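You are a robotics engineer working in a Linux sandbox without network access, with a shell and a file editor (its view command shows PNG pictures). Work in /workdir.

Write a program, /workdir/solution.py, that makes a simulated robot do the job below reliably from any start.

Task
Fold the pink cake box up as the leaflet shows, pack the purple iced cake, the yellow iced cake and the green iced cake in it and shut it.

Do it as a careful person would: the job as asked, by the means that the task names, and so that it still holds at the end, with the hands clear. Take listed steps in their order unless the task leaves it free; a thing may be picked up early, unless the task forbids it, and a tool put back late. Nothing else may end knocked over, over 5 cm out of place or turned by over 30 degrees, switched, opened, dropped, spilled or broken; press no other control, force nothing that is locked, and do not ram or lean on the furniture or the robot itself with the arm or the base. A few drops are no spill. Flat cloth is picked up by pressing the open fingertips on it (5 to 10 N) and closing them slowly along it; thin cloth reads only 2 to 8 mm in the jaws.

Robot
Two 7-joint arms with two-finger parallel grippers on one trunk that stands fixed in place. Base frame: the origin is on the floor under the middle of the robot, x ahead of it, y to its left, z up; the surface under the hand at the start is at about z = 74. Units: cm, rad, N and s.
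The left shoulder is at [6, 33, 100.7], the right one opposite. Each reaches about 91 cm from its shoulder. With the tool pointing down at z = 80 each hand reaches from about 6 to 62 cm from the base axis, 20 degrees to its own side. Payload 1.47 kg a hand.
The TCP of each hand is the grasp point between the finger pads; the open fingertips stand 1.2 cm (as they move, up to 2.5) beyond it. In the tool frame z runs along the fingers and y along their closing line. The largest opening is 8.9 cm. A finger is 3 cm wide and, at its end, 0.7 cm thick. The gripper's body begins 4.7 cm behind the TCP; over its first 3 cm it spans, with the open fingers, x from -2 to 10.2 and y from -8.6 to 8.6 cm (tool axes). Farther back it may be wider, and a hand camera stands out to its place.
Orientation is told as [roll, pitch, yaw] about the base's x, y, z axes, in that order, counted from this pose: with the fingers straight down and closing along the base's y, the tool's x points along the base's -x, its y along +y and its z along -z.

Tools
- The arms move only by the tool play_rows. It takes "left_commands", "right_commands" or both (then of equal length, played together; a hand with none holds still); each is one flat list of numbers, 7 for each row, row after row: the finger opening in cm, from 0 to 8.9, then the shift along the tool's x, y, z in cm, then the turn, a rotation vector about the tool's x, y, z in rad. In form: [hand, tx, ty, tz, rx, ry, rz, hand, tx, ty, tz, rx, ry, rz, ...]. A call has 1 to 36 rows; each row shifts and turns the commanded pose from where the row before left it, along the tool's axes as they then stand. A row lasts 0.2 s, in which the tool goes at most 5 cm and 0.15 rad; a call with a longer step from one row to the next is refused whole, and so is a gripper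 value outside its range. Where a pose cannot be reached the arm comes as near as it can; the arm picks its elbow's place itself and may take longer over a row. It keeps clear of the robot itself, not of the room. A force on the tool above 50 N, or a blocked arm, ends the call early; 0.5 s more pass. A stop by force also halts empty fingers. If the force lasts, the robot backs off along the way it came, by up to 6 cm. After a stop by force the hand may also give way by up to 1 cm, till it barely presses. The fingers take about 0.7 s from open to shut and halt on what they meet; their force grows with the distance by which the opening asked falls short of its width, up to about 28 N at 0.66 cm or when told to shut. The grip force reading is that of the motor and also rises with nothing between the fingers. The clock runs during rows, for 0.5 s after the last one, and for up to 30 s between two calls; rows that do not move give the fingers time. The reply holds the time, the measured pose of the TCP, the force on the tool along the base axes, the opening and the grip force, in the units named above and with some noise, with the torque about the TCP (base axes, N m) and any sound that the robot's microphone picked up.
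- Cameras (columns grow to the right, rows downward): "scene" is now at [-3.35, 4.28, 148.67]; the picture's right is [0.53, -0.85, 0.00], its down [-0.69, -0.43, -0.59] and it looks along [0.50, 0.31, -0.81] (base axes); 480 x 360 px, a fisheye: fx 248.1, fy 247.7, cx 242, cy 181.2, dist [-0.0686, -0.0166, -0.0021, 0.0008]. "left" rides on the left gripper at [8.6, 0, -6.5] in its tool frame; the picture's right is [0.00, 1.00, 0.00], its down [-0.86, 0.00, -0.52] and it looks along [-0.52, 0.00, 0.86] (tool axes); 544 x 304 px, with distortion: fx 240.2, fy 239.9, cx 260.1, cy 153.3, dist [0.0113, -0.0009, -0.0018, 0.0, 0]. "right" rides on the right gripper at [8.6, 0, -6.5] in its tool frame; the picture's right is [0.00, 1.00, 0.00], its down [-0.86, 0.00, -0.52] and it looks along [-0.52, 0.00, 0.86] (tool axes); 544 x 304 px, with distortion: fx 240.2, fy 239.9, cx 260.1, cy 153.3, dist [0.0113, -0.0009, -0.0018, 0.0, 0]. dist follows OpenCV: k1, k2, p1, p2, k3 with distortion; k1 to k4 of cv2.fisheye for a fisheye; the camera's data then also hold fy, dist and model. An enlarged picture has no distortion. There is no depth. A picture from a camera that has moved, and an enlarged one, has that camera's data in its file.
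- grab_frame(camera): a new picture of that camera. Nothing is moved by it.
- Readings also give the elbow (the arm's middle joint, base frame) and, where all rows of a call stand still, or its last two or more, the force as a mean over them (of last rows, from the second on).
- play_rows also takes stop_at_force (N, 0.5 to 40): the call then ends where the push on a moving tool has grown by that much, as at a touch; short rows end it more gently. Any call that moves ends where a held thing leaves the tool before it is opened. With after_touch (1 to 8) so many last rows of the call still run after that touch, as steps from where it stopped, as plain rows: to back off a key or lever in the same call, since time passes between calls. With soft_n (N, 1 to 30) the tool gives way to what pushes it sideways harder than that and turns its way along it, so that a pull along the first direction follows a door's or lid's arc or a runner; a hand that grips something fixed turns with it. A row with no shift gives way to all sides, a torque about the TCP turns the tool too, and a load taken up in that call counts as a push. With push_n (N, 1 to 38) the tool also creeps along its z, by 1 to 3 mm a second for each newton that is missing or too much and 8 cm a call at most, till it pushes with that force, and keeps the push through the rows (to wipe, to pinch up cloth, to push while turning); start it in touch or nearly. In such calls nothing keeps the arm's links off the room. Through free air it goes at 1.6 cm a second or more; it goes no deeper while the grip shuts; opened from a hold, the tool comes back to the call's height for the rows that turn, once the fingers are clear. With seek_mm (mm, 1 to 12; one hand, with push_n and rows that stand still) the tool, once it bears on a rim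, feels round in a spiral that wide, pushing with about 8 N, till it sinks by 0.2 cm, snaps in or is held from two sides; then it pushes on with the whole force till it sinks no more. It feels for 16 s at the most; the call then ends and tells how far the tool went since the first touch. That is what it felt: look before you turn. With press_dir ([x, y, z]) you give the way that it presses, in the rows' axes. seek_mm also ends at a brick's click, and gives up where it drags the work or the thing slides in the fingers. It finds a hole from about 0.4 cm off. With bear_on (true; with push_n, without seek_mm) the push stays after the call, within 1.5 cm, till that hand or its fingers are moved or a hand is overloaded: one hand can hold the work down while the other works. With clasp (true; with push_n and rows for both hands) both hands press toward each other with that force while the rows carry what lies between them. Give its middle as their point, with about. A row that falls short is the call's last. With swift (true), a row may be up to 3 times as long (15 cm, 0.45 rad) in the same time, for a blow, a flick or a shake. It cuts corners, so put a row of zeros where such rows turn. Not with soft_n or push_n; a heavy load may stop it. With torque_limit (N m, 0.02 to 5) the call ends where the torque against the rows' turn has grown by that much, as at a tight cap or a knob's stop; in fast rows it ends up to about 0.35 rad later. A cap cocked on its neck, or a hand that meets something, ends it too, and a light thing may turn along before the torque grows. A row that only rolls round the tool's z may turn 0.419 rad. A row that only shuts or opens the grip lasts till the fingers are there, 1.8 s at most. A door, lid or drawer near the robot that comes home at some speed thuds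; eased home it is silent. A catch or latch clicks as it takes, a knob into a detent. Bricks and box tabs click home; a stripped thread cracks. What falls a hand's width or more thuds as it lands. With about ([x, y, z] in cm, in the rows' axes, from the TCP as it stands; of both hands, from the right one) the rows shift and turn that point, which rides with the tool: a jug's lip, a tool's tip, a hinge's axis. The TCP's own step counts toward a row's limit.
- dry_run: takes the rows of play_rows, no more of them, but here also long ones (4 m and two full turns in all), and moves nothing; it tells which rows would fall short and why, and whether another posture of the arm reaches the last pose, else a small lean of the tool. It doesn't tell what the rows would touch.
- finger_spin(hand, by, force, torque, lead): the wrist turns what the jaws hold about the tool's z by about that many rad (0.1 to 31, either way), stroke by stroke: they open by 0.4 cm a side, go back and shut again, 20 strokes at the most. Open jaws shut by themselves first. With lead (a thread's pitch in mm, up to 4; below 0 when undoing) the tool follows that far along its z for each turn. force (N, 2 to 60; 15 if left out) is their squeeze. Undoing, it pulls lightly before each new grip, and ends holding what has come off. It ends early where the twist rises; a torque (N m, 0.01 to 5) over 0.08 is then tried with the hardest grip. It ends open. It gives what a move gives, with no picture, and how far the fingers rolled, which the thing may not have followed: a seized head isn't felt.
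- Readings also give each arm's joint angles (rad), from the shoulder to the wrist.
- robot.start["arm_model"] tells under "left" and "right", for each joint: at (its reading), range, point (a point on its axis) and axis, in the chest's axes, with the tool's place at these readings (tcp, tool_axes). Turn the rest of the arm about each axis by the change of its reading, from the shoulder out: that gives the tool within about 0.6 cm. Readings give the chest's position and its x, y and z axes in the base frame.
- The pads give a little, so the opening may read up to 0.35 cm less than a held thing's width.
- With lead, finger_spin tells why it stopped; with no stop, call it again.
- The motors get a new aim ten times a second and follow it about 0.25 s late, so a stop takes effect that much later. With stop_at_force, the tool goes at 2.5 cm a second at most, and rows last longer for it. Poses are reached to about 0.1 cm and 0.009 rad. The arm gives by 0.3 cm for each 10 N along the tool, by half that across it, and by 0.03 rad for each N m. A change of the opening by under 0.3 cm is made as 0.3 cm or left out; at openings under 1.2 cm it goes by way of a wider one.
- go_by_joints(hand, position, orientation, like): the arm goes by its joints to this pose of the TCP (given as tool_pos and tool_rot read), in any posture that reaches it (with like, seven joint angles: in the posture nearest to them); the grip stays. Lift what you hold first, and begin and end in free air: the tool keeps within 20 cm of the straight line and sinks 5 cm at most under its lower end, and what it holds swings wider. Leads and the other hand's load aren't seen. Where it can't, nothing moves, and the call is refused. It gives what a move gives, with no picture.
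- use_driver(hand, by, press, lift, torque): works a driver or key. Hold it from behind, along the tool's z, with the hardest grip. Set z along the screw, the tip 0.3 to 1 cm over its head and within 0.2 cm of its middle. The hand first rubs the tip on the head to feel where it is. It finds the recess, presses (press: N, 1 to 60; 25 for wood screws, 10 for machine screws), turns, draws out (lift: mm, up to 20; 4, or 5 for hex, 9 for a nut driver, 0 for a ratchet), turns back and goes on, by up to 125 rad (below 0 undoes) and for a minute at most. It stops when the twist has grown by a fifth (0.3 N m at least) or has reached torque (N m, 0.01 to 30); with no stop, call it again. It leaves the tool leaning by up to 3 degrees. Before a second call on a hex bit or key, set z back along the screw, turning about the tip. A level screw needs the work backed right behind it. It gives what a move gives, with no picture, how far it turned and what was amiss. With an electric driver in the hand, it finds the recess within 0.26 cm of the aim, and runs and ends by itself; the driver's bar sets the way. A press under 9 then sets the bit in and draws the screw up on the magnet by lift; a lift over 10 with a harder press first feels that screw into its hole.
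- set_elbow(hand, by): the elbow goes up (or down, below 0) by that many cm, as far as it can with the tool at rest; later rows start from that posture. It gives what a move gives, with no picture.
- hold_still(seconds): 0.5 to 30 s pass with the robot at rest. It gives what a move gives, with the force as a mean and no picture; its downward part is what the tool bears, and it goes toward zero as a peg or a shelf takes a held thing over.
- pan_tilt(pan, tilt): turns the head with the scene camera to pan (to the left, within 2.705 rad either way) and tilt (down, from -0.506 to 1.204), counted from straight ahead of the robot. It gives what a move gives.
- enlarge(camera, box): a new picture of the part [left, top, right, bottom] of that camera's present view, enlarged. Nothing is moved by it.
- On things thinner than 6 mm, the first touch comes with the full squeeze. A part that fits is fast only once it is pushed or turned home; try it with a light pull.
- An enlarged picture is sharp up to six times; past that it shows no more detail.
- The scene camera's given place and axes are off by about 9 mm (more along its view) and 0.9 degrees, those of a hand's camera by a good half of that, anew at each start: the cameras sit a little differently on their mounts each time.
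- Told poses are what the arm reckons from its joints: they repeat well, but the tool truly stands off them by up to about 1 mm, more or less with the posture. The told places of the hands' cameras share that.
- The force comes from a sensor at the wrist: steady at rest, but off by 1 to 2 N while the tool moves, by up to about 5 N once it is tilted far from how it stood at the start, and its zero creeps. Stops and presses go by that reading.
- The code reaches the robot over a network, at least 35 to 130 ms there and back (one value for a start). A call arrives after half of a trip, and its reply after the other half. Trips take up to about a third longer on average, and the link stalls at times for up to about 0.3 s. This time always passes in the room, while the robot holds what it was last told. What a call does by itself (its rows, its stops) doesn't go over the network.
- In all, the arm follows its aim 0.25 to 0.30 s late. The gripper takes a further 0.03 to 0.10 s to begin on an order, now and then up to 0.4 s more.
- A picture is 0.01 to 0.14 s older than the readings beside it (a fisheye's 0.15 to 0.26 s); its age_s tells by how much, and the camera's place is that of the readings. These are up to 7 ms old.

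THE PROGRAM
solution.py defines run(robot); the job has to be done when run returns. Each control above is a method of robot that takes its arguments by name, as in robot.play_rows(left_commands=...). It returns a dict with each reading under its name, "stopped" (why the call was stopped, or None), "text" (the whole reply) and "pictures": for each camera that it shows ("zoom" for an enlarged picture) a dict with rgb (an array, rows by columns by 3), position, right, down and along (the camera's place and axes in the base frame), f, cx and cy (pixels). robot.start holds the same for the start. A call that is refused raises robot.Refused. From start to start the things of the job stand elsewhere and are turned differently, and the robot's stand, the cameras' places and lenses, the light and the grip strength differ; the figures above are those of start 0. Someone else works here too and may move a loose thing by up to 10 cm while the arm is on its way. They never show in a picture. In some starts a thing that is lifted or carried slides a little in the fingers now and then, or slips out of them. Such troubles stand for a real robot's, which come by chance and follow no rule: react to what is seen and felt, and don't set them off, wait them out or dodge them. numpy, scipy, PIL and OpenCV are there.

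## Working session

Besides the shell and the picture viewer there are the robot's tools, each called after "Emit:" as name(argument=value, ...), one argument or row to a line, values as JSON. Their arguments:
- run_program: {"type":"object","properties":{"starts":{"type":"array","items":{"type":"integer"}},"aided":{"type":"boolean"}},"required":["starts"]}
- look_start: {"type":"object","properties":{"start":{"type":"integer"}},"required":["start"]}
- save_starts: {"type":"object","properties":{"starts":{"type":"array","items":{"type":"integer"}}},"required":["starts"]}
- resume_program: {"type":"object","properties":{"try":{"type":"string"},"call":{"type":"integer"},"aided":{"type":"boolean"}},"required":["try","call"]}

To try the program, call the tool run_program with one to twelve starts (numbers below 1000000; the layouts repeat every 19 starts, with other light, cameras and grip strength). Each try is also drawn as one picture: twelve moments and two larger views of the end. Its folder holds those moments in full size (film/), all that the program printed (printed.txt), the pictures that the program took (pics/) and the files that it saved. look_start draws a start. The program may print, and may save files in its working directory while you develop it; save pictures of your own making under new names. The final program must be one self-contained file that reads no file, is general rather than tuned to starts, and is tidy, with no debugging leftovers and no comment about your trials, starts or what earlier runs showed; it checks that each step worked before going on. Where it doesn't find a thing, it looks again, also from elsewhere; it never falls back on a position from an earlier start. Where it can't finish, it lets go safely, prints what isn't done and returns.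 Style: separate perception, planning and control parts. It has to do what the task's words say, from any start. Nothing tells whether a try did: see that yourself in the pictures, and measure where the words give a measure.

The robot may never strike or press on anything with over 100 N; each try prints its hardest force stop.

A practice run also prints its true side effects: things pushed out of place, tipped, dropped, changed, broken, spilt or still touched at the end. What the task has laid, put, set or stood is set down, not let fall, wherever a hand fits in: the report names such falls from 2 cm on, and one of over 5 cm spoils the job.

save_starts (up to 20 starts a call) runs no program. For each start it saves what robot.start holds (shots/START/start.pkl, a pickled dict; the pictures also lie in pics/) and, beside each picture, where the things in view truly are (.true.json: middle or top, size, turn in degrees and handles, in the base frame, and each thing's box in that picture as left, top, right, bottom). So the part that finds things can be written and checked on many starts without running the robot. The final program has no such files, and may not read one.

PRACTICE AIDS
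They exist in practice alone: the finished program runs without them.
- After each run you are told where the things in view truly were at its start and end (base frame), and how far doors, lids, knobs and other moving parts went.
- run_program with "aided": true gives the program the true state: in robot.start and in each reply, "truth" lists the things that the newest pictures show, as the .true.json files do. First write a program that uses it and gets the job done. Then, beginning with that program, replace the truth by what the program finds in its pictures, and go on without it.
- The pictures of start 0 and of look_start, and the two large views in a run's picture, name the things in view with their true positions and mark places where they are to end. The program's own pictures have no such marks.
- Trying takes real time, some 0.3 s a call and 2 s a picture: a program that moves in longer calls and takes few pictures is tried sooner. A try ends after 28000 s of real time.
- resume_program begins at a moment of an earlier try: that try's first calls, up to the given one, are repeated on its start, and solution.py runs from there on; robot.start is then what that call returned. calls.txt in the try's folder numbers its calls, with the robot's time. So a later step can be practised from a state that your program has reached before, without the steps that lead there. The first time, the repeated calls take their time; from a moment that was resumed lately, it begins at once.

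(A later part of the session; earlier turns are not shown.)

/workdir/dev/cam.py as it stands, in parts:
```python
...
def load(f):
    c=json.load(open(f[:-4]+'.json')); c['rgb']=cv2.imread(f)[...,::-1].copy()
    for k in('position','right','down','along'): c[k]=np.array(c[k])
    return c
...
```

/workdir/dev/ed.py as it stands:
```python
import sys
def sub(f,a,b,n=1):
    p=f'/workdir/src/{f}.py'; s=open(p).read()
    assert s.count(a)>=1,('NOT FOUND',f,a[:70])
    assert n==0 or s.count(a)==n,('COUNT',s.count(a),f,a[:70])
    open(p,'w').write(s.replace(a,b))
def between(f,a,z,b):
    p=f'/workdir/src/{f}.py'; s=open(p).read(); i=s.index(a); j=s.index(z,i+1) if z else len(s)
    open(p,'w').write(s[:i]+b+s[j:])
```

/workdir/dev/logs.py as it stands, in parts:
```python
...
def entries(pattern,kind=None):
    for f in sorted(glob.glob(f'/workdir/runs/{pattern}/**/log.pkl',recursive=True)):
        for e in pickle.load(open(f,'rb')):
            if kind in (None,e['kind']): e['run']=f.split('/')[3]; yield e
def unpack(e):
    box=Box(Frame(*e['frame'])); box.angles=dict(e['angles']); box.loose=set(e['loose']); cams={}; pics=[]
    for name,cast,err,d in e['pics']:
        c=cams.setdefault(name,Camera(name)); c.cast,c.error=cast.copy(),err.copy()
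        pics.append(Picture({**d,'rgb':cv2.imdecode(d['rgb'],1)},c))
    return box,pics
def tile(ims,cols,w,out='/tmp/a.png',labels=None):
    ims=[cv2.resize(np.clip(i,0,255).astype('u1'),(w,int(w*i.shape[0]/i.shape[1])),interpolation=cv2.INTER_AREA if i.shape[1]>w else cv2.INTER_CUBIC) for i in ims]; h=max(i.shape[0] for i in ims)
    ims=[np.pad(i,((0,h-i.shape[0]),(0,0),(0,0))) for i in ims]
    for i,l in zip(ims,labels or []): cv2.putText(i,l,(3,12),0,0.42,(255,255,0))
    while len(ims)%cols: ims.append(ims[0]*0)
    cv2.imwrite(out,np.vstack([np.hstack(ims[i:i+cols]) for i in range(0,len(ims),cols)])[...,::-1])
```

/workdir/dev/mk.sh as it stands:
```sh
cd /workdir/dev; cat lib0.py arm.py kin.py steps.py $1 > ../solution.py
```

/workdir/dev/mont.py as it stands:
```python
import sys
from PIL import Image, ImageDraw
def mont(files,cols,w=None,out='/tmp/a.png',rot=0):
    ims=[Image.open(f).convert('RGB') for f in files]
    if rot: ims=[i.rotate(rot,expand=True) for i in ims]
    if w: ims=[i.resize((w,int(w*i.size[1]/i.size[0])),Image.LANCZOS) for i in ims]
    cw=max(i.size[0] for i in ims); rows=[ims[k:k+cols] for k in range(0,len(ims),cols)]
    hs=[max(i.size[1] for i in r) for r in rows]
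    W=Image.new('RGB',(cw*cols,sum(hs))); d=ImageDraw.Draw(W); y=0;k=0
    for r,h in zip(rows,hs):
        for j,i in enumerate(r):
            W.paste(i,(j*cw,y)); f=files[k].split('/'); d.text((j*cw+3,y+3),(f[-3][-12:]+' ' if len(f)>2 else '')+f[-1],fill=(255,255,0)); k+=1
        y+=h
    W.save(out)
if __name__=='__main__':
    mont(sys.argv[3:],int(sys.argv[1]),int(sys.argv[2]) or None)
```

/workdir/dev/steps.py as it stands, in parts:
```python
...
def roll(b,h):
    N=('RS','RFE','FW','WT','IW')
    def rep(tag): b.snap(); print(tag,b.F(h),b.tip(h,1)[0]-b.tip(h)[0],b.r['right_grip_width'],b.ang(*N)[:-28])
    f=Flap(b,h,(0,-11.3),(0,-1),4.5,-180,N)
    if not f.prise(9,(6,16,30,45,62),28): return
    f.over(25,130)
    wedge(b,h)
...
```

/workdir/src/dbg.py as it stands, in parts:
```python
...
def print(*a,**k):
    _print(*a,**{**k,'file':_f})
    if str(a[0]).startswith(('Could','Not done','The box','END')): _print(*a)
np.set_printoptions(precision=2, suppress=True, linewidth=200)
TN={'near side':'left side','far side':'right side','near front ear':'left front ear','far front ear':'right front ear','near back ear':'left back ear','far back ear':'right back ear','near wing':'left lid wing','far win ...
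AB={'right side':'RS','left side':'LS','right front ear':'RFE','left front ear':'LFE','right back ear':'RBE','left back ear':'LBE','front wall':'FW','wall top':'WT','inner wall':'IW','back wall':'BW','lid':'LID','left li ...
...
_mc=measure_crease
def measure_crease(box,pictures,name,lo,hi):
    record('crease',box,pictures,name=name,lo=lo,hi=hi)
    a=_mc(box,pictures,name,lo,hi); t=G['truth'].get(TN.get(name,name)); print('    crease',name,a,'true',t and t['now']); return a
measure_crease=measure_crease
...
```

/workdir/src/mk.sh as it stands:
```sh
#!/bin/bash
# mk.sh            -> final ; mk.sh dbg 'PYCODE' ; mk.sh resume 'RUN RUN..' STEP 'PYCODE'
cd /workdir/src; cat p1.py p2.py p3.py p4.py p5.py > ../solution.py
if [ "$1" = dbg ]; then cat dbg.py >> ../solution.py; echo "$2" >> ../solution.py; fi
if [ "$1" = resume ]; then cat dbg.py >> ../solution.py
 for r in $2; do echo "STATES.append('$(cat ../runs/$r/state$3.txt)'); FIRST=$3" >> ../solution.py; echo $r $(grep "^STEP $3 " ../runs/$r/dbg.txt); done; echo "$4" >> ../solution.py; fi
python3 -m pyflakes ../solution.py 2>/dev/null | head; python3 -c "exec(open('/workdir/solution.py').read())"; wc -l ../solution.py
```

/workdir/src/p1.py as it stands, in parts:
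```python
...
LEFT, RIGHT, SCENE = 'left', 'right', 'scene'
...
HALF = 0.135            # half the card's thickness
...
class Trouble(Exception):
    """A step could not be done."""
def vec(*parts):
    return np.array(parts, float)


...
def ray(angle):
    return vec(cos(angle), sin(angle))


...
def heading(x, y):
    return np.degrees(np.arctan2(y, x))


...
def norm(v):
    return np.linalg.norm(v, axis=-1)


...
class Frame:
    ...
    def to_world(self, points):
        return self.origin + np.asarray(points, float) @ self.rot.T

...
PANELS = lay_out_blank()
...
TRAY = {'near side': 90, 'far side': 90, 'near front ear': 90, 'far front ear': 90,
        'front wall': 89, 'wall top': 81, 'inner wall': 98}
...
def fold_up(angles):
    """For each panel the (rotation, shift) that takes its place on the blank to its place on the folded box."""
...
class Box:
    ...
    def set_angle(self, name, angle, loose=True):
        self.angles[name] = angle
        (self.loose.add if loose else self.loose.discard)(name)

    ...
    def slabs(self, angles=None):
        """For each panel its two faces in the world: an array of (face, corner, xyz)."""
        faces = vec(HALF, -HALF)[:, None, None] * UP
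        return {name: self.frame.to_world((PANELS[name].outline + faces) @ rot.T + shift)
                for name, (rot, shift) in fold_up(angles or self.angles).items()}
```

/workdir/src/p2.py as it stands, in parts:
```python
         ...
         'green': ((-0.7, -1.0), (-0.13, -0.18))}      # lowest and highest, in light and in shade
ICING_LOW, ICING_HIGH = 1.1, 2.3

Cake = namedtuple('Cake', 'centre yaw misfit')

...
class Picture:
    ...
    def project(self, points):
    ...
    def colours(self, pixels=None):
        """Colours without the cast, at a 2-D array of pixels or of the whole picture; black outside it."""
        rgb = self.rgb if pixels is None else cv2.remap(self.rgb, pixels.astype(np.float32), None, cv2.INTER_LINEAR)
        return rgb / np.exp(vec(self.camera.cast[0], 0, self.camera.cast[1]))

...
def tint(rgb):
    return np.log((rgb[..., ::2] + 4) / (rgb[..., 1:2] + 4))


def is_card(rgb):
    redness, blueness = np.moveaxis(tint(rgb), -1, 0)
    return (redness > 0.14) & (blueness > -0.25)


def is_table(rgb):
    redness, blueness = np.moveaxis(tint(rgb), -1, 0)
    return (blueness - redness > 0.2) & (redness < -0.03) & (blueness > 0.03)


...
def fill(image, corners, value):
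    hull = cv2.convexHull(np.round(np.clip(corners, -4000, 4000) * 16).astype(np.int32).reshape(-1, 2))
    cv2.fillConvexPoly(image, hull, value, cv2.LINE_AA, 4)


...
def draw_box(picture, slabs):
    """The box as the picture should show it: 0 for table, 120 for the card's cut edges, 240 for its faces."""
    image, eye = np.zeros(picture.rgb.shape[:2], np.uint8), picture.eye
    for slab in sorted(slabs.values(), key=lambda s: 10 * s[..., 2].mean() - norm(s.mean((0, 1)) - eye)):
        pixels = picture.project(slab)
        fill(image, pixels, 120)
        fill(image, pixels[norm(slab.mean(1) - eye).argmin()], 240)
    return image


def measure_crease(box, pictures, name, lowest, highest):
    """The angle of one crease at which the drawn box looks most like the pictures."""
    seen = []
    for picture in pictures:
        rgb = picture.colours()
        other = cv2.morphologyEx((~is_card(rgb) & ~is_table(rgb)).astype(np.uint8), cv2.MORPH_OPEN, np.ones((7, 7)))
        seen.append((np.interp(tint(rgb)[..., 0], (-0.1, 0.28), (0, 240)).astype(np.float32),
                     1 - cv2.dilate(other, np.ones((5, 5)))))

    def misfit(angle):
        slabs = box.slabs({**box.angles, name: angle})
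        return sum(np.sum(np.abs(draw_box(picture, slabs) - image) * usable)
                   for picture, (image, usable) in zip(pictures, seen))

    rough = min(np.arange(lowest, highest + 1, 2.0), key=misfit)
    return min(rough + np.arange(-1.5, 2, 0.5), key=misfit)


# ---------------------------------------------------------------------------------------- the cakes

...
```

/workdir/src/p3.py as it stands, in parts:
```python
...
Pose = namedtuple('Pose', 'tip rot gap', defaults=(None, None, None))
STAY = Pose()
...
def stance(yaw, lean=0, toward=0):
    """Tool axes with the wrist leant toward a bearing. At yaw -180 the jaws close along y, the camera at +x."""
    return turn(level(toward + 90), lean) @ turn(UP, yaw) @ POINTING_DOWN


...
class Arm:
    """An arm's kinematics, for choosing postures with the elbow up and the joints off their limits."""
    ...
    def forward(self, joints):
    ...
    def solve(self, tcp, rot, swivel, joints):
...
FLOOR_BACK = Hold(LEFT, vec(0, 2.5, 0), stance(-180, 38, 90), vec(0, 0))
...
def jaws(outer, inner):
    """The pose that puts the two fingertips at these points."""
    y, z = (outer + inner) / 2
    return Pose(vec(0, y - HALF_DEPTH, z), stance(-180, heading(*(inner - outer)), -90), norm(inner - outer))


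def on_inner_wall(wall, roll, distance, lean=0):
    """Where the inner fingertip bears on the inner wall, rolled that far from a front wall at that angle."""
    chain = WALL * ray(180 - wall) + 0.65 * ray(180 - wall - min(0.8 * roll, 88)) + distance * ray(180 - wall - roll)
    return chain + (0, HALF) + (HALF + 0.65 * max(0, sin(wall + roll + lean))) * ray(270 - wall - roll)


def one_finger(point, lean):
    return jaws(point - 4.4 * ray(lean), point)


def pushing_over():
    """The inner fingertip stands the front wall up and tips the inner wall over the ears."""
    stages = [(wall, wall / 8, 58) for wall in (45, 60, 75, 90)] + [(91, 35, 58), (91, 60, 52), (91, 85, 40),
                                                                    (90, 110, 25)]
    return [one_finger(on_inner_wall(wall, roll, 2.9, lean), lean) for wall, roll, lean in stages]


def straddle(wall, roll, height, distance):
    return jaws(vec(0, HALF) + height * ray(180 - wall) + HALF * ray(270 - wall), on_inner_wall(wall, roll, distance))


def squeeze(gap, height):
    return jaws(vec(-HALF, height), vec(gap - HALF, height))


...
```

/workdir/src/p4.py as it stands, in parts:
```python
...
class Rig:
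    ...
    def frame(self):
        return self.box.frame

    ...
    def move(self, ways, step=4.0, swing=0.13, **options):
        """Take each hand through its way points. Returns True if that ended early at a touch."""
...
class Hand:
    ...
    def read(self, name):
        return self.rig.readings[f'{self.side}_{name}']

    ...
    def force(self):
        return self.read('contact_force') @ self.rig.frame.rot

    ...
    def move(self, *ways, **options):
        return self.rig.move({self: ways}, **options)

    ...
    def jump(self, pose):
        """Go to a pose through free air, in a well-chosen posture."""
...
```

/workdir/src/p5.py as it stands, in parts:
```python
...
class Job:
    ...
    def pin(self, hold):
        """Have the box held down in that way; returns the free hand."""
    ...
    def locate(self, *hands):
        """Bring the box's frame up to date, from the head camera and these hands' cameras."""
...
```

```bash
cd /workdir; python3 - <<'E'
import sys; sys.path.insert(0,'dev')
from ed import *
between('p5',"    def roll_inner_wall(self):","    def raise_back_wall",'''    def square_sides(self, hand):
        """Nudge both sides upright, so that their ears lie low enough for the inner wall to pass."""
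        for sign in (1, -1):
            above, beside, against = [Pose(vec(sign * x, -3, z), stance(-270), 0)
                                      for x, z in ((10.9, 11), (10.9, 3.7), (9.05, 3.7))]
            hand.jump(above)
            hand.move(beside)
            hand.move(against, *[STAY] * 5, beside, step=0.6)
            hand.move(above)

    def roll_inner_wall(self):
        """Tip the inner wall over the ears, straddle the wall and squeeze until the tabs click into the floor."""
        hand = self.pin(FLOOR_BACK)
        self.square_sides(hand)
        above, *approach = regaining_wall() if 'inner wall' in self.box.loose else pushing_over()
        hand.jump(above)
        self.locate(hand)
        hand.move(approach[0])
        hand.move(*approach[1:5], step=0.6)
        self.box.set_angle('wall top', 45)
        self.box.set_angle('inner wall', 55)
        for way in approach[5:] + [straddle(89, 130, 2.55, 2.9), straddle(89, 145, 2.46, 2.8)]:
            hand.move(way, step=0.4, swing=0.06)
            if norm(hand.force()) > 20:
                raise Trouble('the wall jams')
        hand.move(squeeze(2.8, 1.3), STAY, squeeze(2.2, 1.3), STAY, STAY, squeeze(1.6, 1.7), STAY, STAY, step=0.4)
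        for height in (1.9, 2.1, 2.3):
            hand.move(squeeze(0.9, height)._replace(gap=0), *[STAY] * 5, step=0.4)
            if hand.read('grip_width') < 1.02:
                break
        hand.move(*[STAY] * 8, push_n=28)
        hand.move(Pose(gap=3), STAY, squeeze(3, 10), step=1)
        if self.rig.clicks < 2:
            raise Trouble('the tabs did not click home')
        for name, angle in TRAY.items():
            self.box.set_angle(name, angle, loose=False)

''')
between('p3',"def pushing_over():","def straddle",'''def pushing_over():
    """The inner fingertip stands the front wall up and tips the inner wall over the ears."""
    stages = [(wall, wall / 8, 58) for wall in (45, 60, 75, 90)] + [(91, 35, 58), (91, 60, 52), (91, 85, 40),
                                                                    (90, 110, 25)]
    return [one_finger(vec(-11, 12), 55), one_finger(vec(-11, 5.2), 58),
            *[one_finger(on_inner_wall(wall, roll, 2.9, lean), lean) for wall, roll, lean in stages]]


def regaining_wall():
    """The outer pad stands up a wall that was rolled and has sprung back."""
    outer = [vec(-4.5, 9), vec(-4.5, 1), vec(-2.4, 1.2), vec(-1.2, 1.9), vec(-0.5, 2.4), vec(-HALF, 2.6)]
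    return [jaws(point, point + 7.2 * ray(25)) for point in outer] + [straddle(89, 110, 2.6, 3.2)]


''')
E
src/mk.sh resume '052_start15 052_start18' 9 'TRIES=2; LAST=10; TRACE="RS LS RFE LFE FW WT IW"'
```

```text
052_start15 STEP 9 [383 633s] roll the inner wall over the ears real 707 cpu 69
052_start18 STEP 9 [407 594s] roll the inner wall over the ears real 675 cpu 67
1657 ../solution.py
```

Emit:
resume_program(
  try="052_start18",
  call=407,
  aided=true,
)

```text
start 18: the program ran to its end; ended at 650 s after 28 calls; force stops 0; side effects: cake box is still touched; picture: runs/055_start18/film.png
truly, at the start (base frame, cm): pink cake box middle [47.5, 12.4, 74.1], turned -70.0 degrees; purple iced cake middle [45.3, 31.1, 75.2], turned -51.0 degrees; pink cake box inside top [47.7, 12.4, 74.3], turned -70.0 degrees; yellow iced cake middle [38.7, 41.2, 75.2], turned -82.0 degrees; green iced cake middle [50.7, -7.1, 75.2], turned -174.0 degrees; pink cake box left back ear middle [52.0, 25.5, 74.1], turned to 0.0 degrees (shut 90.0, open 0.0); pink cake box left side middle [43.8, 22.5, 74.1], turned to 0.0 degrees (shut 90.0, open 0.0); pink cake box left lid wing middle [60.5, 27.6, 74.1], turned to 0.0 degrees (shut 90.0, open 0.0); pink cake box right front ear middle [42.8, -0.9, 74.1], turned to -0.0 degrees (shut 90.0, open 0.0); pink cake box left front ear middle [35.3, 19.4, 74.1], turned to -0.0 degrees (shut 90.0, open 0.0); pink cake box right side middle [51.3, 2.2, 74.1], turned to 0.0 degrees (shut 90.0, open 0.0); pink cake box front wall middle [39.2, 9.3, 74.1], turned to -0.0 degrees (shut 90.0, open 0.0); pink cake box wall top middle [36.9, 8.5, 74.1], turned to -0.0 degrees (shut 90.0, open 0.0); pink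 cake box inner wall middle [34.6, 7.6, 74.1], turned to 0.0 degrees (shut 90.0, open 0.0); pink cake box right back ear middle [59.5, 5.3, 74.1], turned to 0.0 degrees (shut 90.0, open 0.0); pink cake box back wall middle [55.8, 15.4, 74.1], turned to -0.0 degrees (shut 90.0, open 0.0)
truly, at the end (base frame, cm): pink cake box middle [47.2, 2.6, 74.1], turned -3.0 degrees; purple iced cake middle [45.8, 37.3, 75.2], turned -91.0 degrees; pink cake box inside top [47.2, 2.8, 74.3], turned -3.0 degrees; yellow iced cake middle [38.7, 41.2, 75.2], turned -82.0 degrees; green iced cake middle [55.8, -19.7, 75.2], turned -90.0 degrees; pink cake box back wall middle [47.7, 11.4, 74.2], turned to 0.5 degrees (shut 90.0, open 0.0); pink cake box wall top middle [46.8, -3.7, 78.5], turned to 80.7 degrees (shut 90.0, open 0.0); pink cake box left back ear middle [41.4, 9.5, 76.3], turned to 85.9 degrees (shut 90.0, open 0.0); pink cake box right back ear middle [53.8, 8.7, 76.3], turned to 86.7 degrees (shut 90.0, open 0.0); pink cake box inner wall middle [46.8, -3.4, 76.4], turned to 98.2 degrees (shut 90.0, open 0.0); pink cake box front wall middle [46.8, -4.1, 76.3], turned to 89.4 degrees (shut 90.0, open 0.0); pink cake box left side middle [38.6, 3.1, 76.3], turned to 90.1 degrees (shut 90.0, open 0.0); pink cake box right side middle [55.8, 2.1, 76.3], turned to 90.2 degrees (shut 90.0, open 0.0); pink cake box left front ear middle [40.9, -3.4, 76.3], turned to 89.6 degrees (shut 90.0, open 0.0); pink cake box right front ear middle [52.7, -4.1, 76.3], turned to 89.6 degrees (shut 90.0, open 0.0); pink cake box lid middle [48.2, 19.7, 74.2], turned to -0.2 degrees (shut 90.0, open 0.0)
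truly, parts that move: pink cake box left back ear turns from 90 (shut) to 0 (open) degrees: 0 at the start, 0 to 85.9 on the way, 85.9 at the end; pink cake box left side turns from 90 (shut) to 0 (open) degrees: 0 at the start, 0 to 90.2 on the way, 90.1 at the end; pink cake box left lid wing turns from 90 (shut) to 0 (open) degrees: 0 at the start, 0 to 0 on the way, 0 at the end; pink cake box right front ear turns from 90 (shut) to 0 (open) degrees: -0 at the start, -0 to 97.7 on the way, 89.6 at the end; pink cake box left front ear turns from 90 (shut) to 0 (open) degrees: -0 at the start, -0 to 99.1 on the way, 89.6 at the end; pink cake box right side turns from 90 (shut) to 0 (open) degrees: 0 at the start, 0 to 90.2 on the way, 90.2 at the end; pink cake box front wall turns from 90 (shut) to 0 (open) degrees: -0 at the start, -0 to 91 on the way, 89.4 at the end; pink cake box wall top turns from 90 (shut) to 0 (open) degrees: -0 at the start, -0 to 98.5 on the way, 80.7 at the end
The box is folded, packed and shut.
END [435 650s] real 69
```

```bash
cd /workdir/runs; cut -c1-170 $(ls -d 0* | tail -1)/dbg.txt
```

```text
STEP 9 [407 594s] roll the inner wall over the ears real 0 cpu 1
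      [408 598s] r [  0.03 -11.97  12.19] d [-0.01  0.07 -0.07] g 0.0 22.6 F [ 0.28  0.42 -0.7 ] RS=83 LS=83 RFE=79 LFE=83 FW=37 WT=13 IW=1
      [410 602s] r [10.91 -3.02  3.69] d [ 0.01 -0.02 -0.01] g 0.0 22.9 F [-0.03  0.5  -0.8 ] RS=83 LS=83 RFE=79 LFE=83 FW=37 WT=13 IW=1
      [411 605s] r [10.89 -3.03  3.71] d [-0.01 -0.03  0.01] g 0.0 22.7 F [ 0.18  0.41 -0.2 ] RS=84 LS=83 RFE=79 LFE=83 FW=36 WT=13 IW=1
      [412 606s] r [10.86 -3.05 11.03] d [-0.04 -0.05  0.03] g 0.0 22.6 F [-0.13  0.59  0.1 ] RS=84 LS=83 RFE=79 LFE=83 FW=36 WT=13 IW=1
      [414 609s] r [-10.87  -2.94   3.73] d [0.03 0.06 0.03] g 0.0 22.7 F [0.27 0.62 0.  ] RS=84 LS=83 RFE=79 LFE=83 FW=36 WT=13 IW=1
      [415 612s] r [-10.89  -2.97   3.7 ] d [0.01 0.03 0.  ] g 0.0 22.8 F [ 0.18  0.41 -0.2 ] RS=84 LS=87 RFE=79 LFE=83 FW=36 WT=13 IW=1
      [416 614s] r [-10.84  -3.02  11.02] d [ 0.06 -0.02  0.02] g 0.0 22.3 F [ 0.27  0.62 -0.2 ] RS=84 LS=87 RFE=79 LFE=83 FW=36 WT=13 IW=1
      [417 615s] r [-10.81  -2.97  10.97] d [ 0.09  0.03 -0.03] g 4.41 0.0 F [-0.02  0.4  -0.2 ] RS=84 LS=87 RFE=79 LFE=83 FW=36 WT=13 IW=1
    fit [421 620s] rs 0.78/127 at [47.22  2.58 73.94] -3.3 err [-0.08 -0.12] -0.3
      [422 622s] r [  0.01 -18.78   3.31] d [ 0.01  0.04 -0.02] g 4.41 0.0 F [ 0.2  -1.69 -1.1 ] RS=84 LS=87 RFE=79 LFE=83 FW=36 WT=13 IW=1
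      [423 626s] r [ 0.04 -7.45  6.1 ] d [ 0.04  0.05 -0.03] g 4.41 0.1 F [ 0.37 -2.98 -1.5 ] RS=82 LS=86 RFE=88 LFE=89 FW=84 WT=18 IW=4
      [424 628s] r [ 0.09 -5.93  5.59] d [ 0.09 -0.1   0.03] g 4.41 0.3 F [ 0.84 -4.16  0.5 ] RS=82 LS=86 RFE=92 LFE=91 FW=91 WT=25 IW=8
      [425 629s] r [ 0.06 -5.15  4.85] d [ 0.06 -0.19  0.2 ] g 4.47 1.5 F [-1.06 -5.97  3.8 ] RS=82 LS=86 RFE=95 LFE=99 FW=91 WT=42 IW=12
      [426 631s] r [ 0.09 -4.86  3.75] d [ 0.09 -0.09  0.16] g 4.44 0.7 F [ 1.01 -3.65  2.3 ] RS=86 LS=86 RFE=98 LFE=98 FW=91 WT=70 IW=10
      [427 633s] r [ 0.1  -5.06  3.11] d [0.1  0.16 0.45] g 4.47 1.5 F [-1.29 -1.98  6.4 ] RS=88 LS=88 RFE=98 LFE=98 FW=91 WT=82 IW=18
      [428 635s] r [ 0.06 -5.07  3.  ] d [0.06 0.21 0.29] g 3.16 1.6 F [-0.03  0.6   4.3 ] RS=90 LS=90 RFE=90 LFE=91 FW=90 WT=98 IW=23
      [429 637s] r [ 0.06 -5.42  2.8 ] d [0.06 0.15 0.36] g 2.73 4.3 F [-1.3  -1.78  7.1 ] RS=90 LS=90 RFE=90 LFE=90 FW=91 WT=98 IW=38
      [430 639s] r [ 0.11 -5.73  1.64] d [ 0.11  0.26 -0.06] g 2.03 15.2 F [ 4.34  4.65 -4.5 ] RS=90 LS=90 RFE=90 LFE=90 FW=88 WT=96 IW=62
      [431 641s] r [ 0.02 -5.91  1.67] d [ 0.02  0.42 -0.23] g 1.8 21.4 F [ 3.4  5.4 -5.4] RS=90 LS=90 RFE=90 LFE=90 FW=88 WT=86 IW=77
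      [432 643s] r [-0.02 -6.    1.77] d [-0.02  0.34 -0.33] g 1.65 17.2 F [ 3.13  4.89 -6.3 ] RS=90 LS=90 RFE=90 LFE=90 FW=88 WT=81 IW=85
      [433 645s] r [-0.06 -6.34  1.85] d [-0.06 -0.01 -0.45] g 0.93 17.1 F [ 3.29  2.09 -7.4 ] RS=90 LS=90 RFE=90 LFE=90 FW=90 WT=71 IW=109
    [434 647s] heard: click, click
      [434 647s] r [ 0.1  -6.3   1.25] d [ 0.1   0.03 -1.05] g 0.93 28.0 F [-10.38  -9.4   29.2 ] RS=90 LS=90 RFE=90 LFE=90 FW=90 WT=81 IW=100
      [435 650s] r [-0.03 -5.31  8.65] d [-0.03 -0.02 -1.35] g 3.04 0.0 F [-0.03  0.6  -0.2 ] RS=90 LS=90 RFE=90 LFE=90 FW=89 WT=81 IW=98
    SHORT [435 650s] right [-0.03 -0.03 -1.36] 0.003 [0.841, 0.281, -0.213, 2.049, 0.08, 0.819, 0.637]
   = RS=90 LS=90 RFE=90 LFE=90 RBE=87 LBE=86 FW=89 WT=81 IW=98
The box is folded, packed and shut.
END [435 650s] real 69
```

```bash
cd /workdir; cat > /tmp/t6.py <<'E'
import sys; sys.path.insert(0,'/workdir/dev')
from logs import *
ims=[];lab=[]
for e in entries('052_start15','crease'):
    if (e['name'],e['n']) in (('near side',253),('near back ear',332),('near front ear',366)) and e['hi']-e['lo']>30:
        box,pics=unpack(e)
        for p in pics:
            d=draw_box(p,box.slabs({**box.angles,e['name']:85}))
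            im=p.rgb.copy(); im[cv2.Canny(d,50,100)>0]=(0,255,0)
            ims.append(im); lab.append(e['name'])
tile(ims,2,544,labels=lab)
E
python3 /tmp/t6.py
```

```text
(no output)
```

View /tmp/a.png

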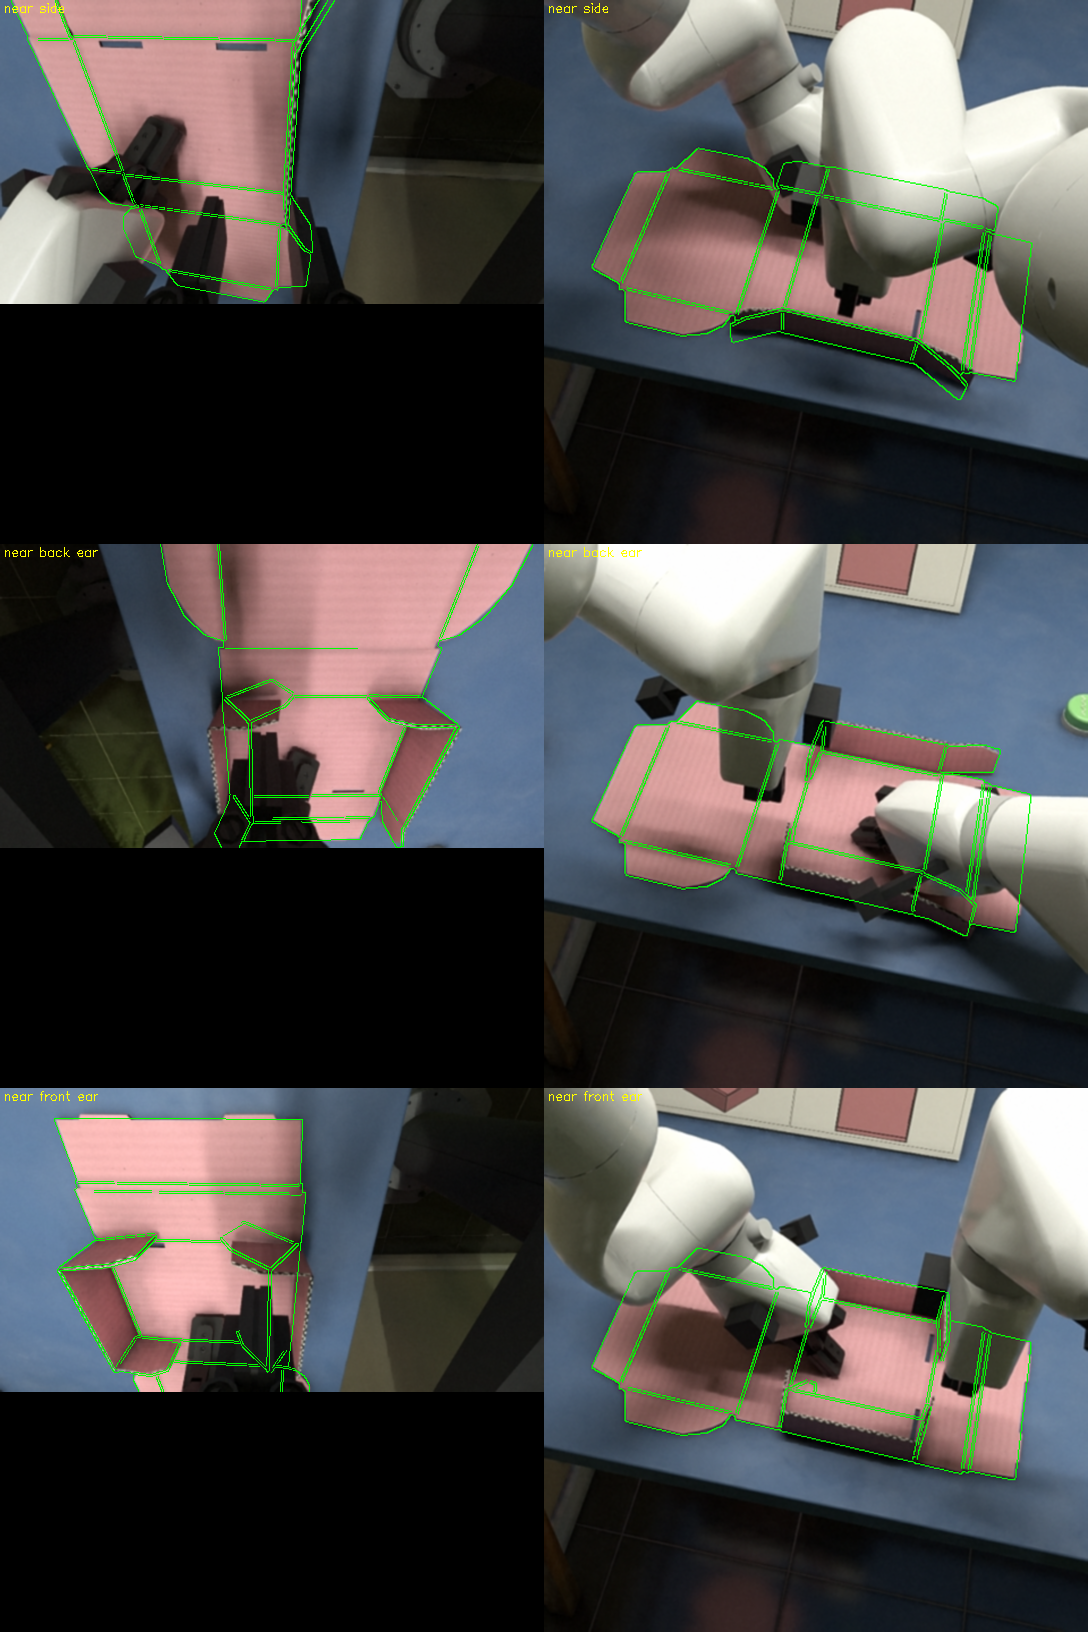

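```bash
cd /workdir; cat > /tmp/t7.py <<'E'
import sys; sys.path.insert(0,'/workdir/dev')
from logs import *
TN={'near side':'left side','far side':'right side','near front ear':'left front ear','far front ear':'right front ear','near back ear':'left back ear','far back ear':'right back ear','near wing':'left lid wing','far wing':'right lid wing','flap':'lid flap'}
def flutes(p):
    g=np.sqrt(p.rgb.mean(-1))
    return np.sqrt(np.maximum(cv2.cornerMinEigenVal(g,5,3),0))
def edgepts(name):
    P=PANELS[name]; o=P.outline; pts=[]
    for a,b in zip(o,np.roll(o,-1,0)):
        if any(abs(((a+b)/2-q.hinge)@q.outward)<0.01 for n,q in PANELS.items() if q.parent and name in (n,q.parent)): continue
        pts+=list(np.linspace(a,b,int(norm(b-a)/0.15)))
    return np.array(pts)
ims=[]
for e in entries(sys.argv[1],'crease'):
    if e['hi']-e['lo']<30: continue
    box,pics=unpack(e); name=e['name']
    for k in PANELS:
        t=e['truth'].get(TN.get(k,k))
        if t and k!=name and k in box.loose: box.angles[k]=t['now']
    F=[flutes(p) for p in pics]; pts=edgepts(name); A=np.arange(e['lo'],e['hi']+1,1.0); S=np.zeros((len(pics),len(A)))
    for j,a in enumerate(A):
        rot,sh=fold_up({**box.angles,name:a})[name]; w=box.frame.to_world(pts@rot.T+sh)
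        for i,(p,f) in enumerate(zip(pics,F)): S[i,j]=np.minimum(cv2.remap(f,p.project(w)[None].astype('f4'),None,cv2.INTER_LINEAR),0.25).mean()
    s=S.sum(0); b=A[s.argmax()]; far=np.abs(A-b)>10
    print(e['run'],e['n'],name,'true',e['truth'][TN.get(name,name)]['now'],'each',A[S.argmax(1)],S.max(1),'sum',b,round(s.max(),3),'2nd',A[far][s[far].argmax()],round(s[far].max(),3),'old',measure_crease(box,pics,name,e['lo'],e['hi']))
    if e['n'] in(332,253) and len(ims)<4: ims+=[np.dstack([f*700]*3) for f in F]
tile(ims,2,500)
E
python3 /tmp/t7.py '052*'
```

```text
052_start15 253 near side true 87.0 each [83. 83.] [0.25 0.25] sum 83.0 0.5 2nd 94.0 0.225 old 86.0
052_start15 253 near front ear true -13.3 each [-20. -18.] [0.09 0.21] sum -18.0 0.301 2nd -7.0 0.223 old -14.0
052_start15 253 near back ear true -13.3 each [ -5. -21.] [0.17 0.22] sum -20.0 0.347 2nd -9.0 0.338 old -14.5
052_start15 289 far side true 87.5 each [85. 87.] [0.25 0.25] sum 87.0 0.495 2nd 0.0 0.278 old 87.0
052_start15 289 far front ear true -14.7 each [-10. -11.] [0.21 0.19] sum -10.0 0.403 2nd 5.0 0.332 old -17.5
052_start15 289 far back ear true -14.7 each [-21. -13.] [0.1  0.18] sum -16.0 0.28 2nd -5.0 0.234 old -15.0
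052_start15 301 far back ear true 84.2 each [80. 80.] [0.2  0.21] sum 80.0 0.408 2nd 91.0 0.324 old 83.5
052_start15 332 near back ear true 83.6 each [81. 80.] [0.21 0.24] sum 81.0 0.453 2nd 92.0 0.337 old 84.5
052_start15 355 far front ear true 81.2 each [78. 78.] [0.2  0.22] sum 78.0 0.423 2nd 89.0 0.329 old 81.5
052_start15 366 near front ear true 82.8 each [79. 86.] [0.2  0.25] sum 81.0 0.439 2nd 100.0 0.296 old 80.5
052_start15 383 front wall true 38.6 each [68. 34.] [0.17 0.22] sum 33.0 0.377 2nd 95.0 0.365 old 43.5
052_start18 297 near side true 88.2 each [85. 83.] [0.25 0.25] sum 85.0 0.5 2nd 60.0 0.259 old 87.5
052_start18 297 near front ear true -18.9 each [-24. -25.] [0.11 0.21] sum -24.0 0.323 2nd -13.0 0.27 old -18.5
052_start18 297 near back ear true -18.9 each [ -1. -27.] [0.17 0.21] sum -25.0 0.353 2nd -14.0 0.322 old -21.0
052_start18 333 far side true 90.2 each [87. 88.] [0.25 0.25] sum 88.0 0.5 2nd 99.0 0.179 old 88.0
052_start18 333 far front ear true -25.4 each [  4. -23.] [0.19 0.2 ] sum 5.0 0.326 2nd -27.0 0.293 old -28.0
052_start18 333 far back ear true -25.4 each [-34. -26.] [0.1 0.2] sum -27.0 0.294 2nd -38.0 0.236 old -24.5
052_start18 345 far back ear true 85.3 each [81. 83.] [0.2  0.24] sum 82.0 0.43 2nd 93.0 0.347 old 85.5
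052_start18 356 near back ear true 85.2 each [83. 86.] [0.21 0.25] sum 83.0 0.455 2nd 94.0 0.322 old 87.5
052_start18 379 far front ear true 79.8 each [80. 77.] [0.2  0.22] sum 79.0 0.423 2nd 94.0 0.358 old 81.5
052_start18 390 near front ear true 81.7 each [79. 78.] [0.19 0.25] sum 79.0 0.443 2nd 90.0 0.349 old 80.0
052_start18 407 front wall true 35.4 each [72. 29.] [0.19 0.22] sum 95.0 0.391 2nd 30.0 0.388 old 43.5
```

View /tmp/a.png

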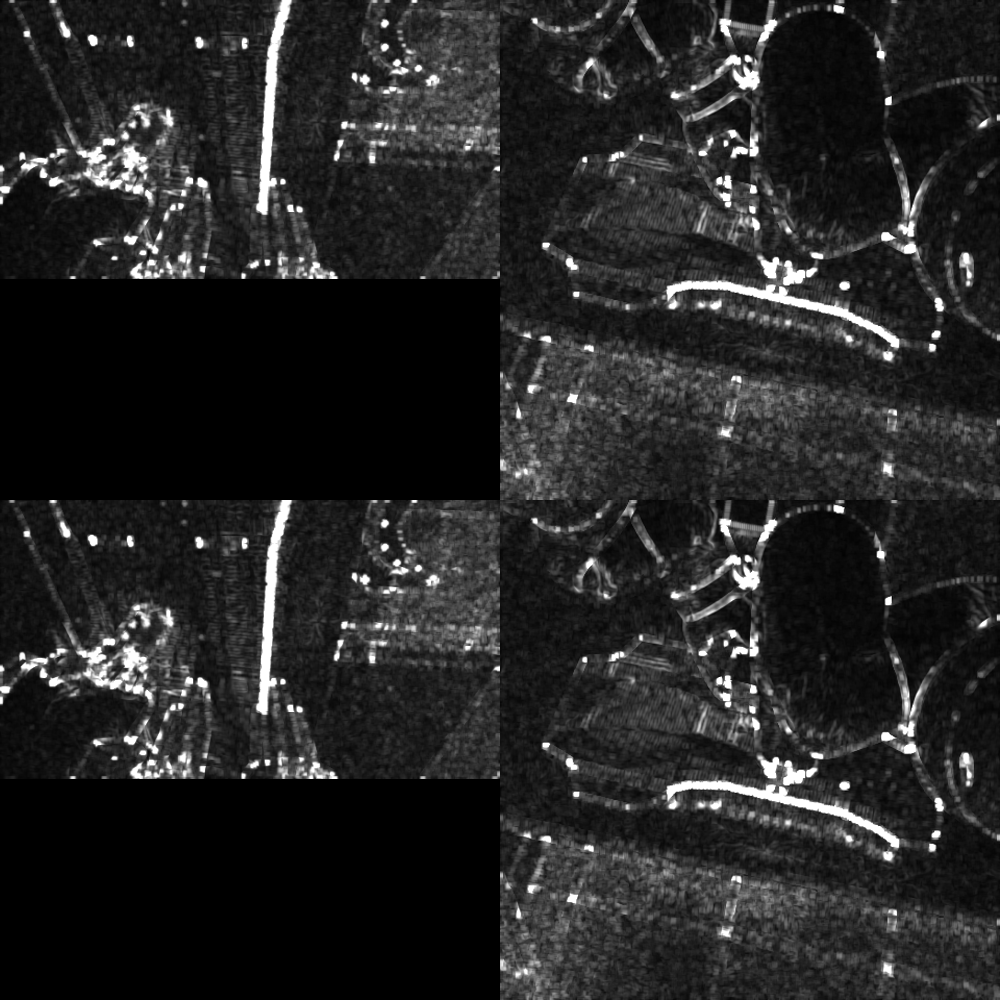

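```bash
cd /workdir; python3 - <<'E'
import sys; sys.path.insert(0,'dev')
from ed import *
between('p2',"def measure_crease(","    rough = min(",'''def measure_crease(box, pictures, name, lowest, highest):
    """The angle of one crease at which the drawn box looks most like the pictures: red on the card's faces,
    and with the pattern of the flutes on its cut edges."""
    seen = []
    for picture in pictures:
        rgb = picture.colours()
        other = cv2.morphologyEx((~is_card(rgb) & ~is_table(rgb)).astype(np.uint8), cv2.MORPH_OPEN, np.ones((7, 7)))
        pattern = np.sqrt(np.abs(cv2.cornerMinEigenVal(np.sqrt(picture.rgb.mean(-1)), 5, 3)))
        seen.append((np.interp(tint(rgb)[..., 0], (-0.1, 0.28), (0, FACE)).astype(np.float32),
                     1 - cv2.dilate(other, np.ones((5, 5))), np.clip(600 * (pattern - 0.15), 0, 300)))

    def misfit(angle):
        slabs, total = box.slabs({**box.angles, name: angle}), 0
        for picture, (redness, usable, flutes) in zip(pictures, seen):
            drawn = draw_box(picture, slabs)
            total += np.sum(np.abs(drawn - redness) * usable) - np.sum(flutes[drawn == EDGE])
        return total

''')
sub('p2','''    """The box as the picture should show it: 0 for table, 120 for the card's cut edges, 240 for its faces."""''','''    """The box as the picture should show it: the card's faces and cut edges on a black table."""''')
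sub('p2',"fill(image, pixels, 120)","fill(image, pixels, EDGE)")
sub('p2',"argmin()], 240)","argmin()], FACE)")
sub('p2',"ICING_LOW, ICING_HIGH = 1.1, 2.3\n","ICING_LOW, ICING_HIGH = 1.1, 2.3\nEDGE, FACE = 120, 240   # grey levels in a drawing of the box\n")
E
cat > /tmp/t7.py <<'E'
import sys; sys.path.insert(0,'/workdir/dev')
from logs import *
TN={'near side':'left side','far side':'right side','near front ear':'left front ear','far front ear':'right front ear','near back ear':'left back ear','far back ear':'right back ear','near wing':'left lid wing','far wing':'right lid wing','flap':'lid flap'}
for e in entries(sys.argv[1],'crease'):
    if e['hi']-e['lo']<30: continue
    box,pics=unpack(e); name=e['name']
    if box.angles['near side']>110 and name!='near side': box.angles['near side']=87
    t=time.time(); print(e['run'],e['n'],name,'true',e['truth'][TN.get(name,name)]['now'],measure_crease(box,pics,name,e['lo'],e['hi']),round(time.time()-t,1))
E
python3 /tmp/t7.py '052*'; sed -n '100,107p' runs/052_start12/calls.txt; sed -n '124,131p' runs/052_start18/calls.txt; ls runs/052_start12/film runs/052_start18/film
```

```text
052_start15 253 near side true 87.0 86.0 1.0
052_start15 253 near front ear true -13.3 -14.5 0.8
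052_start15 253 near back ear true -13.3 -15.5 0.8
052_start15 289 far side true 87.5 87.5 1.0
052_start15 289 far front ear true -14.7 -17.0 0.8
052_start15 289 far back ear true -14.7 -15.5 0.8
052_start15 301 far back ear true 84.2 85.0 1.3
052_start15 332 near back ear true 83.6 87.0 1.4
052_start15 355 far front ear true 81.2 80.5 1.4
052_start15 366 near front ear true 82.8 81.5 1.4
052_start15 383 front wall true 38.6 43.5 0.9
052_start18 297 near side true 88.2 87.5 1.0
052_start18 297 near front ear true -18.9 -18.5 0.8
052_start18 297 near back ear true -18.9 -22.0 0.8
052_start18 333 far side true 90.2 88.5 1.0
052_start18 333 far front ear true -25.4 -27.5 0.8
052_start18 333 far back ear true -25.4 -25.0 0.8
052_start18 345 far back ear true 85.3 84.0 1.4
052_start18 356 near back ear true 85.2 87.5 1.4
052_start18 379 far front ear true 79.8 80.5 1.4
052_start18 390 near front ear true 81.7 81.0 1.4
052_start18 407 front wall true 35.4 43.5 0.9
100 136.2 s play_rows
101 138.1 s play_rows
102 139.7 s play_rows
103 141.8 s play_rows
104 147.0 s play_rows
105 149.1 s play_rows
106 151.7 s play_rows
107 153.6 s play_rows
124 162.3 s enlarge
125 164.1 s play_rows
126 166.0 s play_rows
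127 167.6 s play_rows
128 169.6 s play_rows
129 171.5 s play_rows
130 173.5 s play_rows
131 174.7 s play_rows
runs/052_start12/film:
00_0s.png
01_13s.png
02_30s.png
03_50s.png
04_57s.png
05_74s.png
06_94s.png
07_112s.png
08_132s.png
09_157s.png
10_172s.png
11_192s.png

runs/052_start18/film:
00_0s.png
01_31s.png
02_59s.png
03_102s.png
04_141s.png
05_184s.png
06_233s.png
07_299s.png
08_400s.png
09_502s.png
10_596s.png
11_682s.png
```

```bash
cd /workdir; python3 dev/mont.py 3 420 runs/052_start12/film/08_132s.png runs/052_start12/film/09_157s.png runs/052_start12/film/11_192s.png; python3 - <<'E'
import json,glob
for f in sorted(glob.glob('/workdir/runs/052_start12/pics/*.json'))[-3:]: print(f, list(json.load(open(f)).keys()))
E
cat > /tmp/t8.py <<'E'
import sys,pickle; sys.path.insert(0,'/workdir/dev')
from logs import *
s=pickle.load(open('/workdir/shots/12/start.pkl','rb'))
a=Arm(s,LEFT); print(a.lowest,a.highest)
for tip in ((42,30,86),(42,30,74.3),(37,24.7,74.3),(37,24.7,86)):
  for lean in (16,0):
    tip=vec(*tip); rot=stance(-180,lean,heading(*(a.shoulder-tip)[:2])); tcp=tip-2.46*rot[:,2]
    for sw in (0,-20,20,-40,40,-60,60):
        j=a.solve(tcp,rot,np.radians(sw),vec(0,0.4,0,1.9,0,0.9,0))
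        if j is not None and (sw==0 or tip[2]>80 and tip[0]<40): print(tip,lean,sw,j,a.forward(j)[2][3])
E
python3 /tmp/t8.py
```

```text
/workdir/runs/052_start12/pics/141_left.json ['position', 'right', 'down', 'along', 'f', 'cx', 'cy', 'fy', 'dist', 'model', 'age_s']
/workdir/runs/052_start12/pics/143_right.json ['position', 'right', 'down', 'along', 'f', 'cx', 'cy', 'fy', 'dist', 'model', 'age_s']
/workdir/runs/052_start12/pics/144_zoom.json ['position', 'right', 'down', 'along', 'f', 'cx', 'cy', 'age_s']
[-3.05 -2.02 -3.05 -0.05 -3.05 -1.66 -3.05] [3.05 2.06 3.05 3.16 3.05 3.11 3.05]
[42. 30. 86.] 16 0 [ 0.08 -0.45  0.    2.83 -0.    0.48  0.08] [ -1.9   33.67 129.39]
[42. 30. 86.] 0 0 [ 0.08 -0.25  0.    2.55 -0.    0.83  0.08] [  3.93  33.19 130.4 ]
[42.  30.  74.3] 16 0 [ 0.1   0.02 -0.01  2.89  0.01 -0.05  0.08] [ 11.96  32.49 129.87]
[42.  30.  74.3] 0 0 [ 0.09  0.08 -0.    2.65  0.    0.42  0.08] [ 13.43  32.39 129.53]
[37.  24.7 74.3] 16 0 [ 0.3  -0.08  0.    3.02  0.14 -0.08  0.16] [  8.83  32.12 130.33]
[37.  24.7 74.3] 0 0 [ 0.26 -0.03  0.    2.78  0.    0.39  0.26] [ 10.15  31.9  130.17]
[37.  24.7 86. ] 16 0 [ 0.26 -0.64  0.    2.95 -0.    0.55  0.26] [ -6.76  36.44 127.37]
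[37.  24.7 86. ] 16 -20 [ 3.    0.69 -2.65  2.93  0.53  0.62 -0.11] [ -8.63  28.37 126.2 ]
[37.  24.7 86. ] 16 20 [-2.47  0.69  2.65  2.93 -0.53  0.62  0.63] [ -4.34  44.37 126.2 ]
[37.  24.7 86. ] 16 -40 [ 2.65  0.87 -2.29  2.88  0.91  0.82 -0.38] [ -9.9   20.02 122.25]
[37.  24.7 86. ] 16 40 [-2.13  0.87  2.29  2.88 -0.91  0.82  0.91] [ -1.26  52.24 122.24]
[37.  24.7 86. ] 16 -60 [ 2.41  1.13 -2.11  2.85  1.15  1.09 -0.55] [ -9.83  12.67 115.58]
[37.  24.7 86. ] 16 60 [-1.89  1.13  2.11  2.85 -1.15  1.09  1.07] [  2.47  58.55 115.58]
[37.  24.7 86. ] 0 0 [ 0.26 -0.4   0.    2.68 -0.    0.86  0.26] [ -0.22  34.68 129.77]
[37.  24.7 86. ] 0 -20 [ 2.71  0.5  -2.45  2.67  0.4   0.92 -0.05] [ -2.22  25.59 128.33]
[37.  24.7 86. ] 0 20 [-2.19  0.5   2.45  2.67 -0.4   0.92  0.58] [  2.6   43.56 128.33]
[37.  24.7 86. ] 0 -40 [ 2.34  0.75 -2.12  2.63  0.72  1.08 -0.31] [ -3.18  17.02 124.07]
[37.  24.7 86. ] 0 40 [-1.81  0.75  2.12  2.63 -0.72  1.08  0.84] [  6.07  51.46 124.07]
[37.  24.7 86. ] 0 -60 [ 2.13  1.04 -1.99  2.6   0.95  1.32 -0.5 ] [ -2.71   9.95 117.38]
[37.  24.7 86. ] 0 60 [-1.6   1.04  1.99  2.6  -0.95  1.32  1.03] [ 10.01  57.35 117.38]
```

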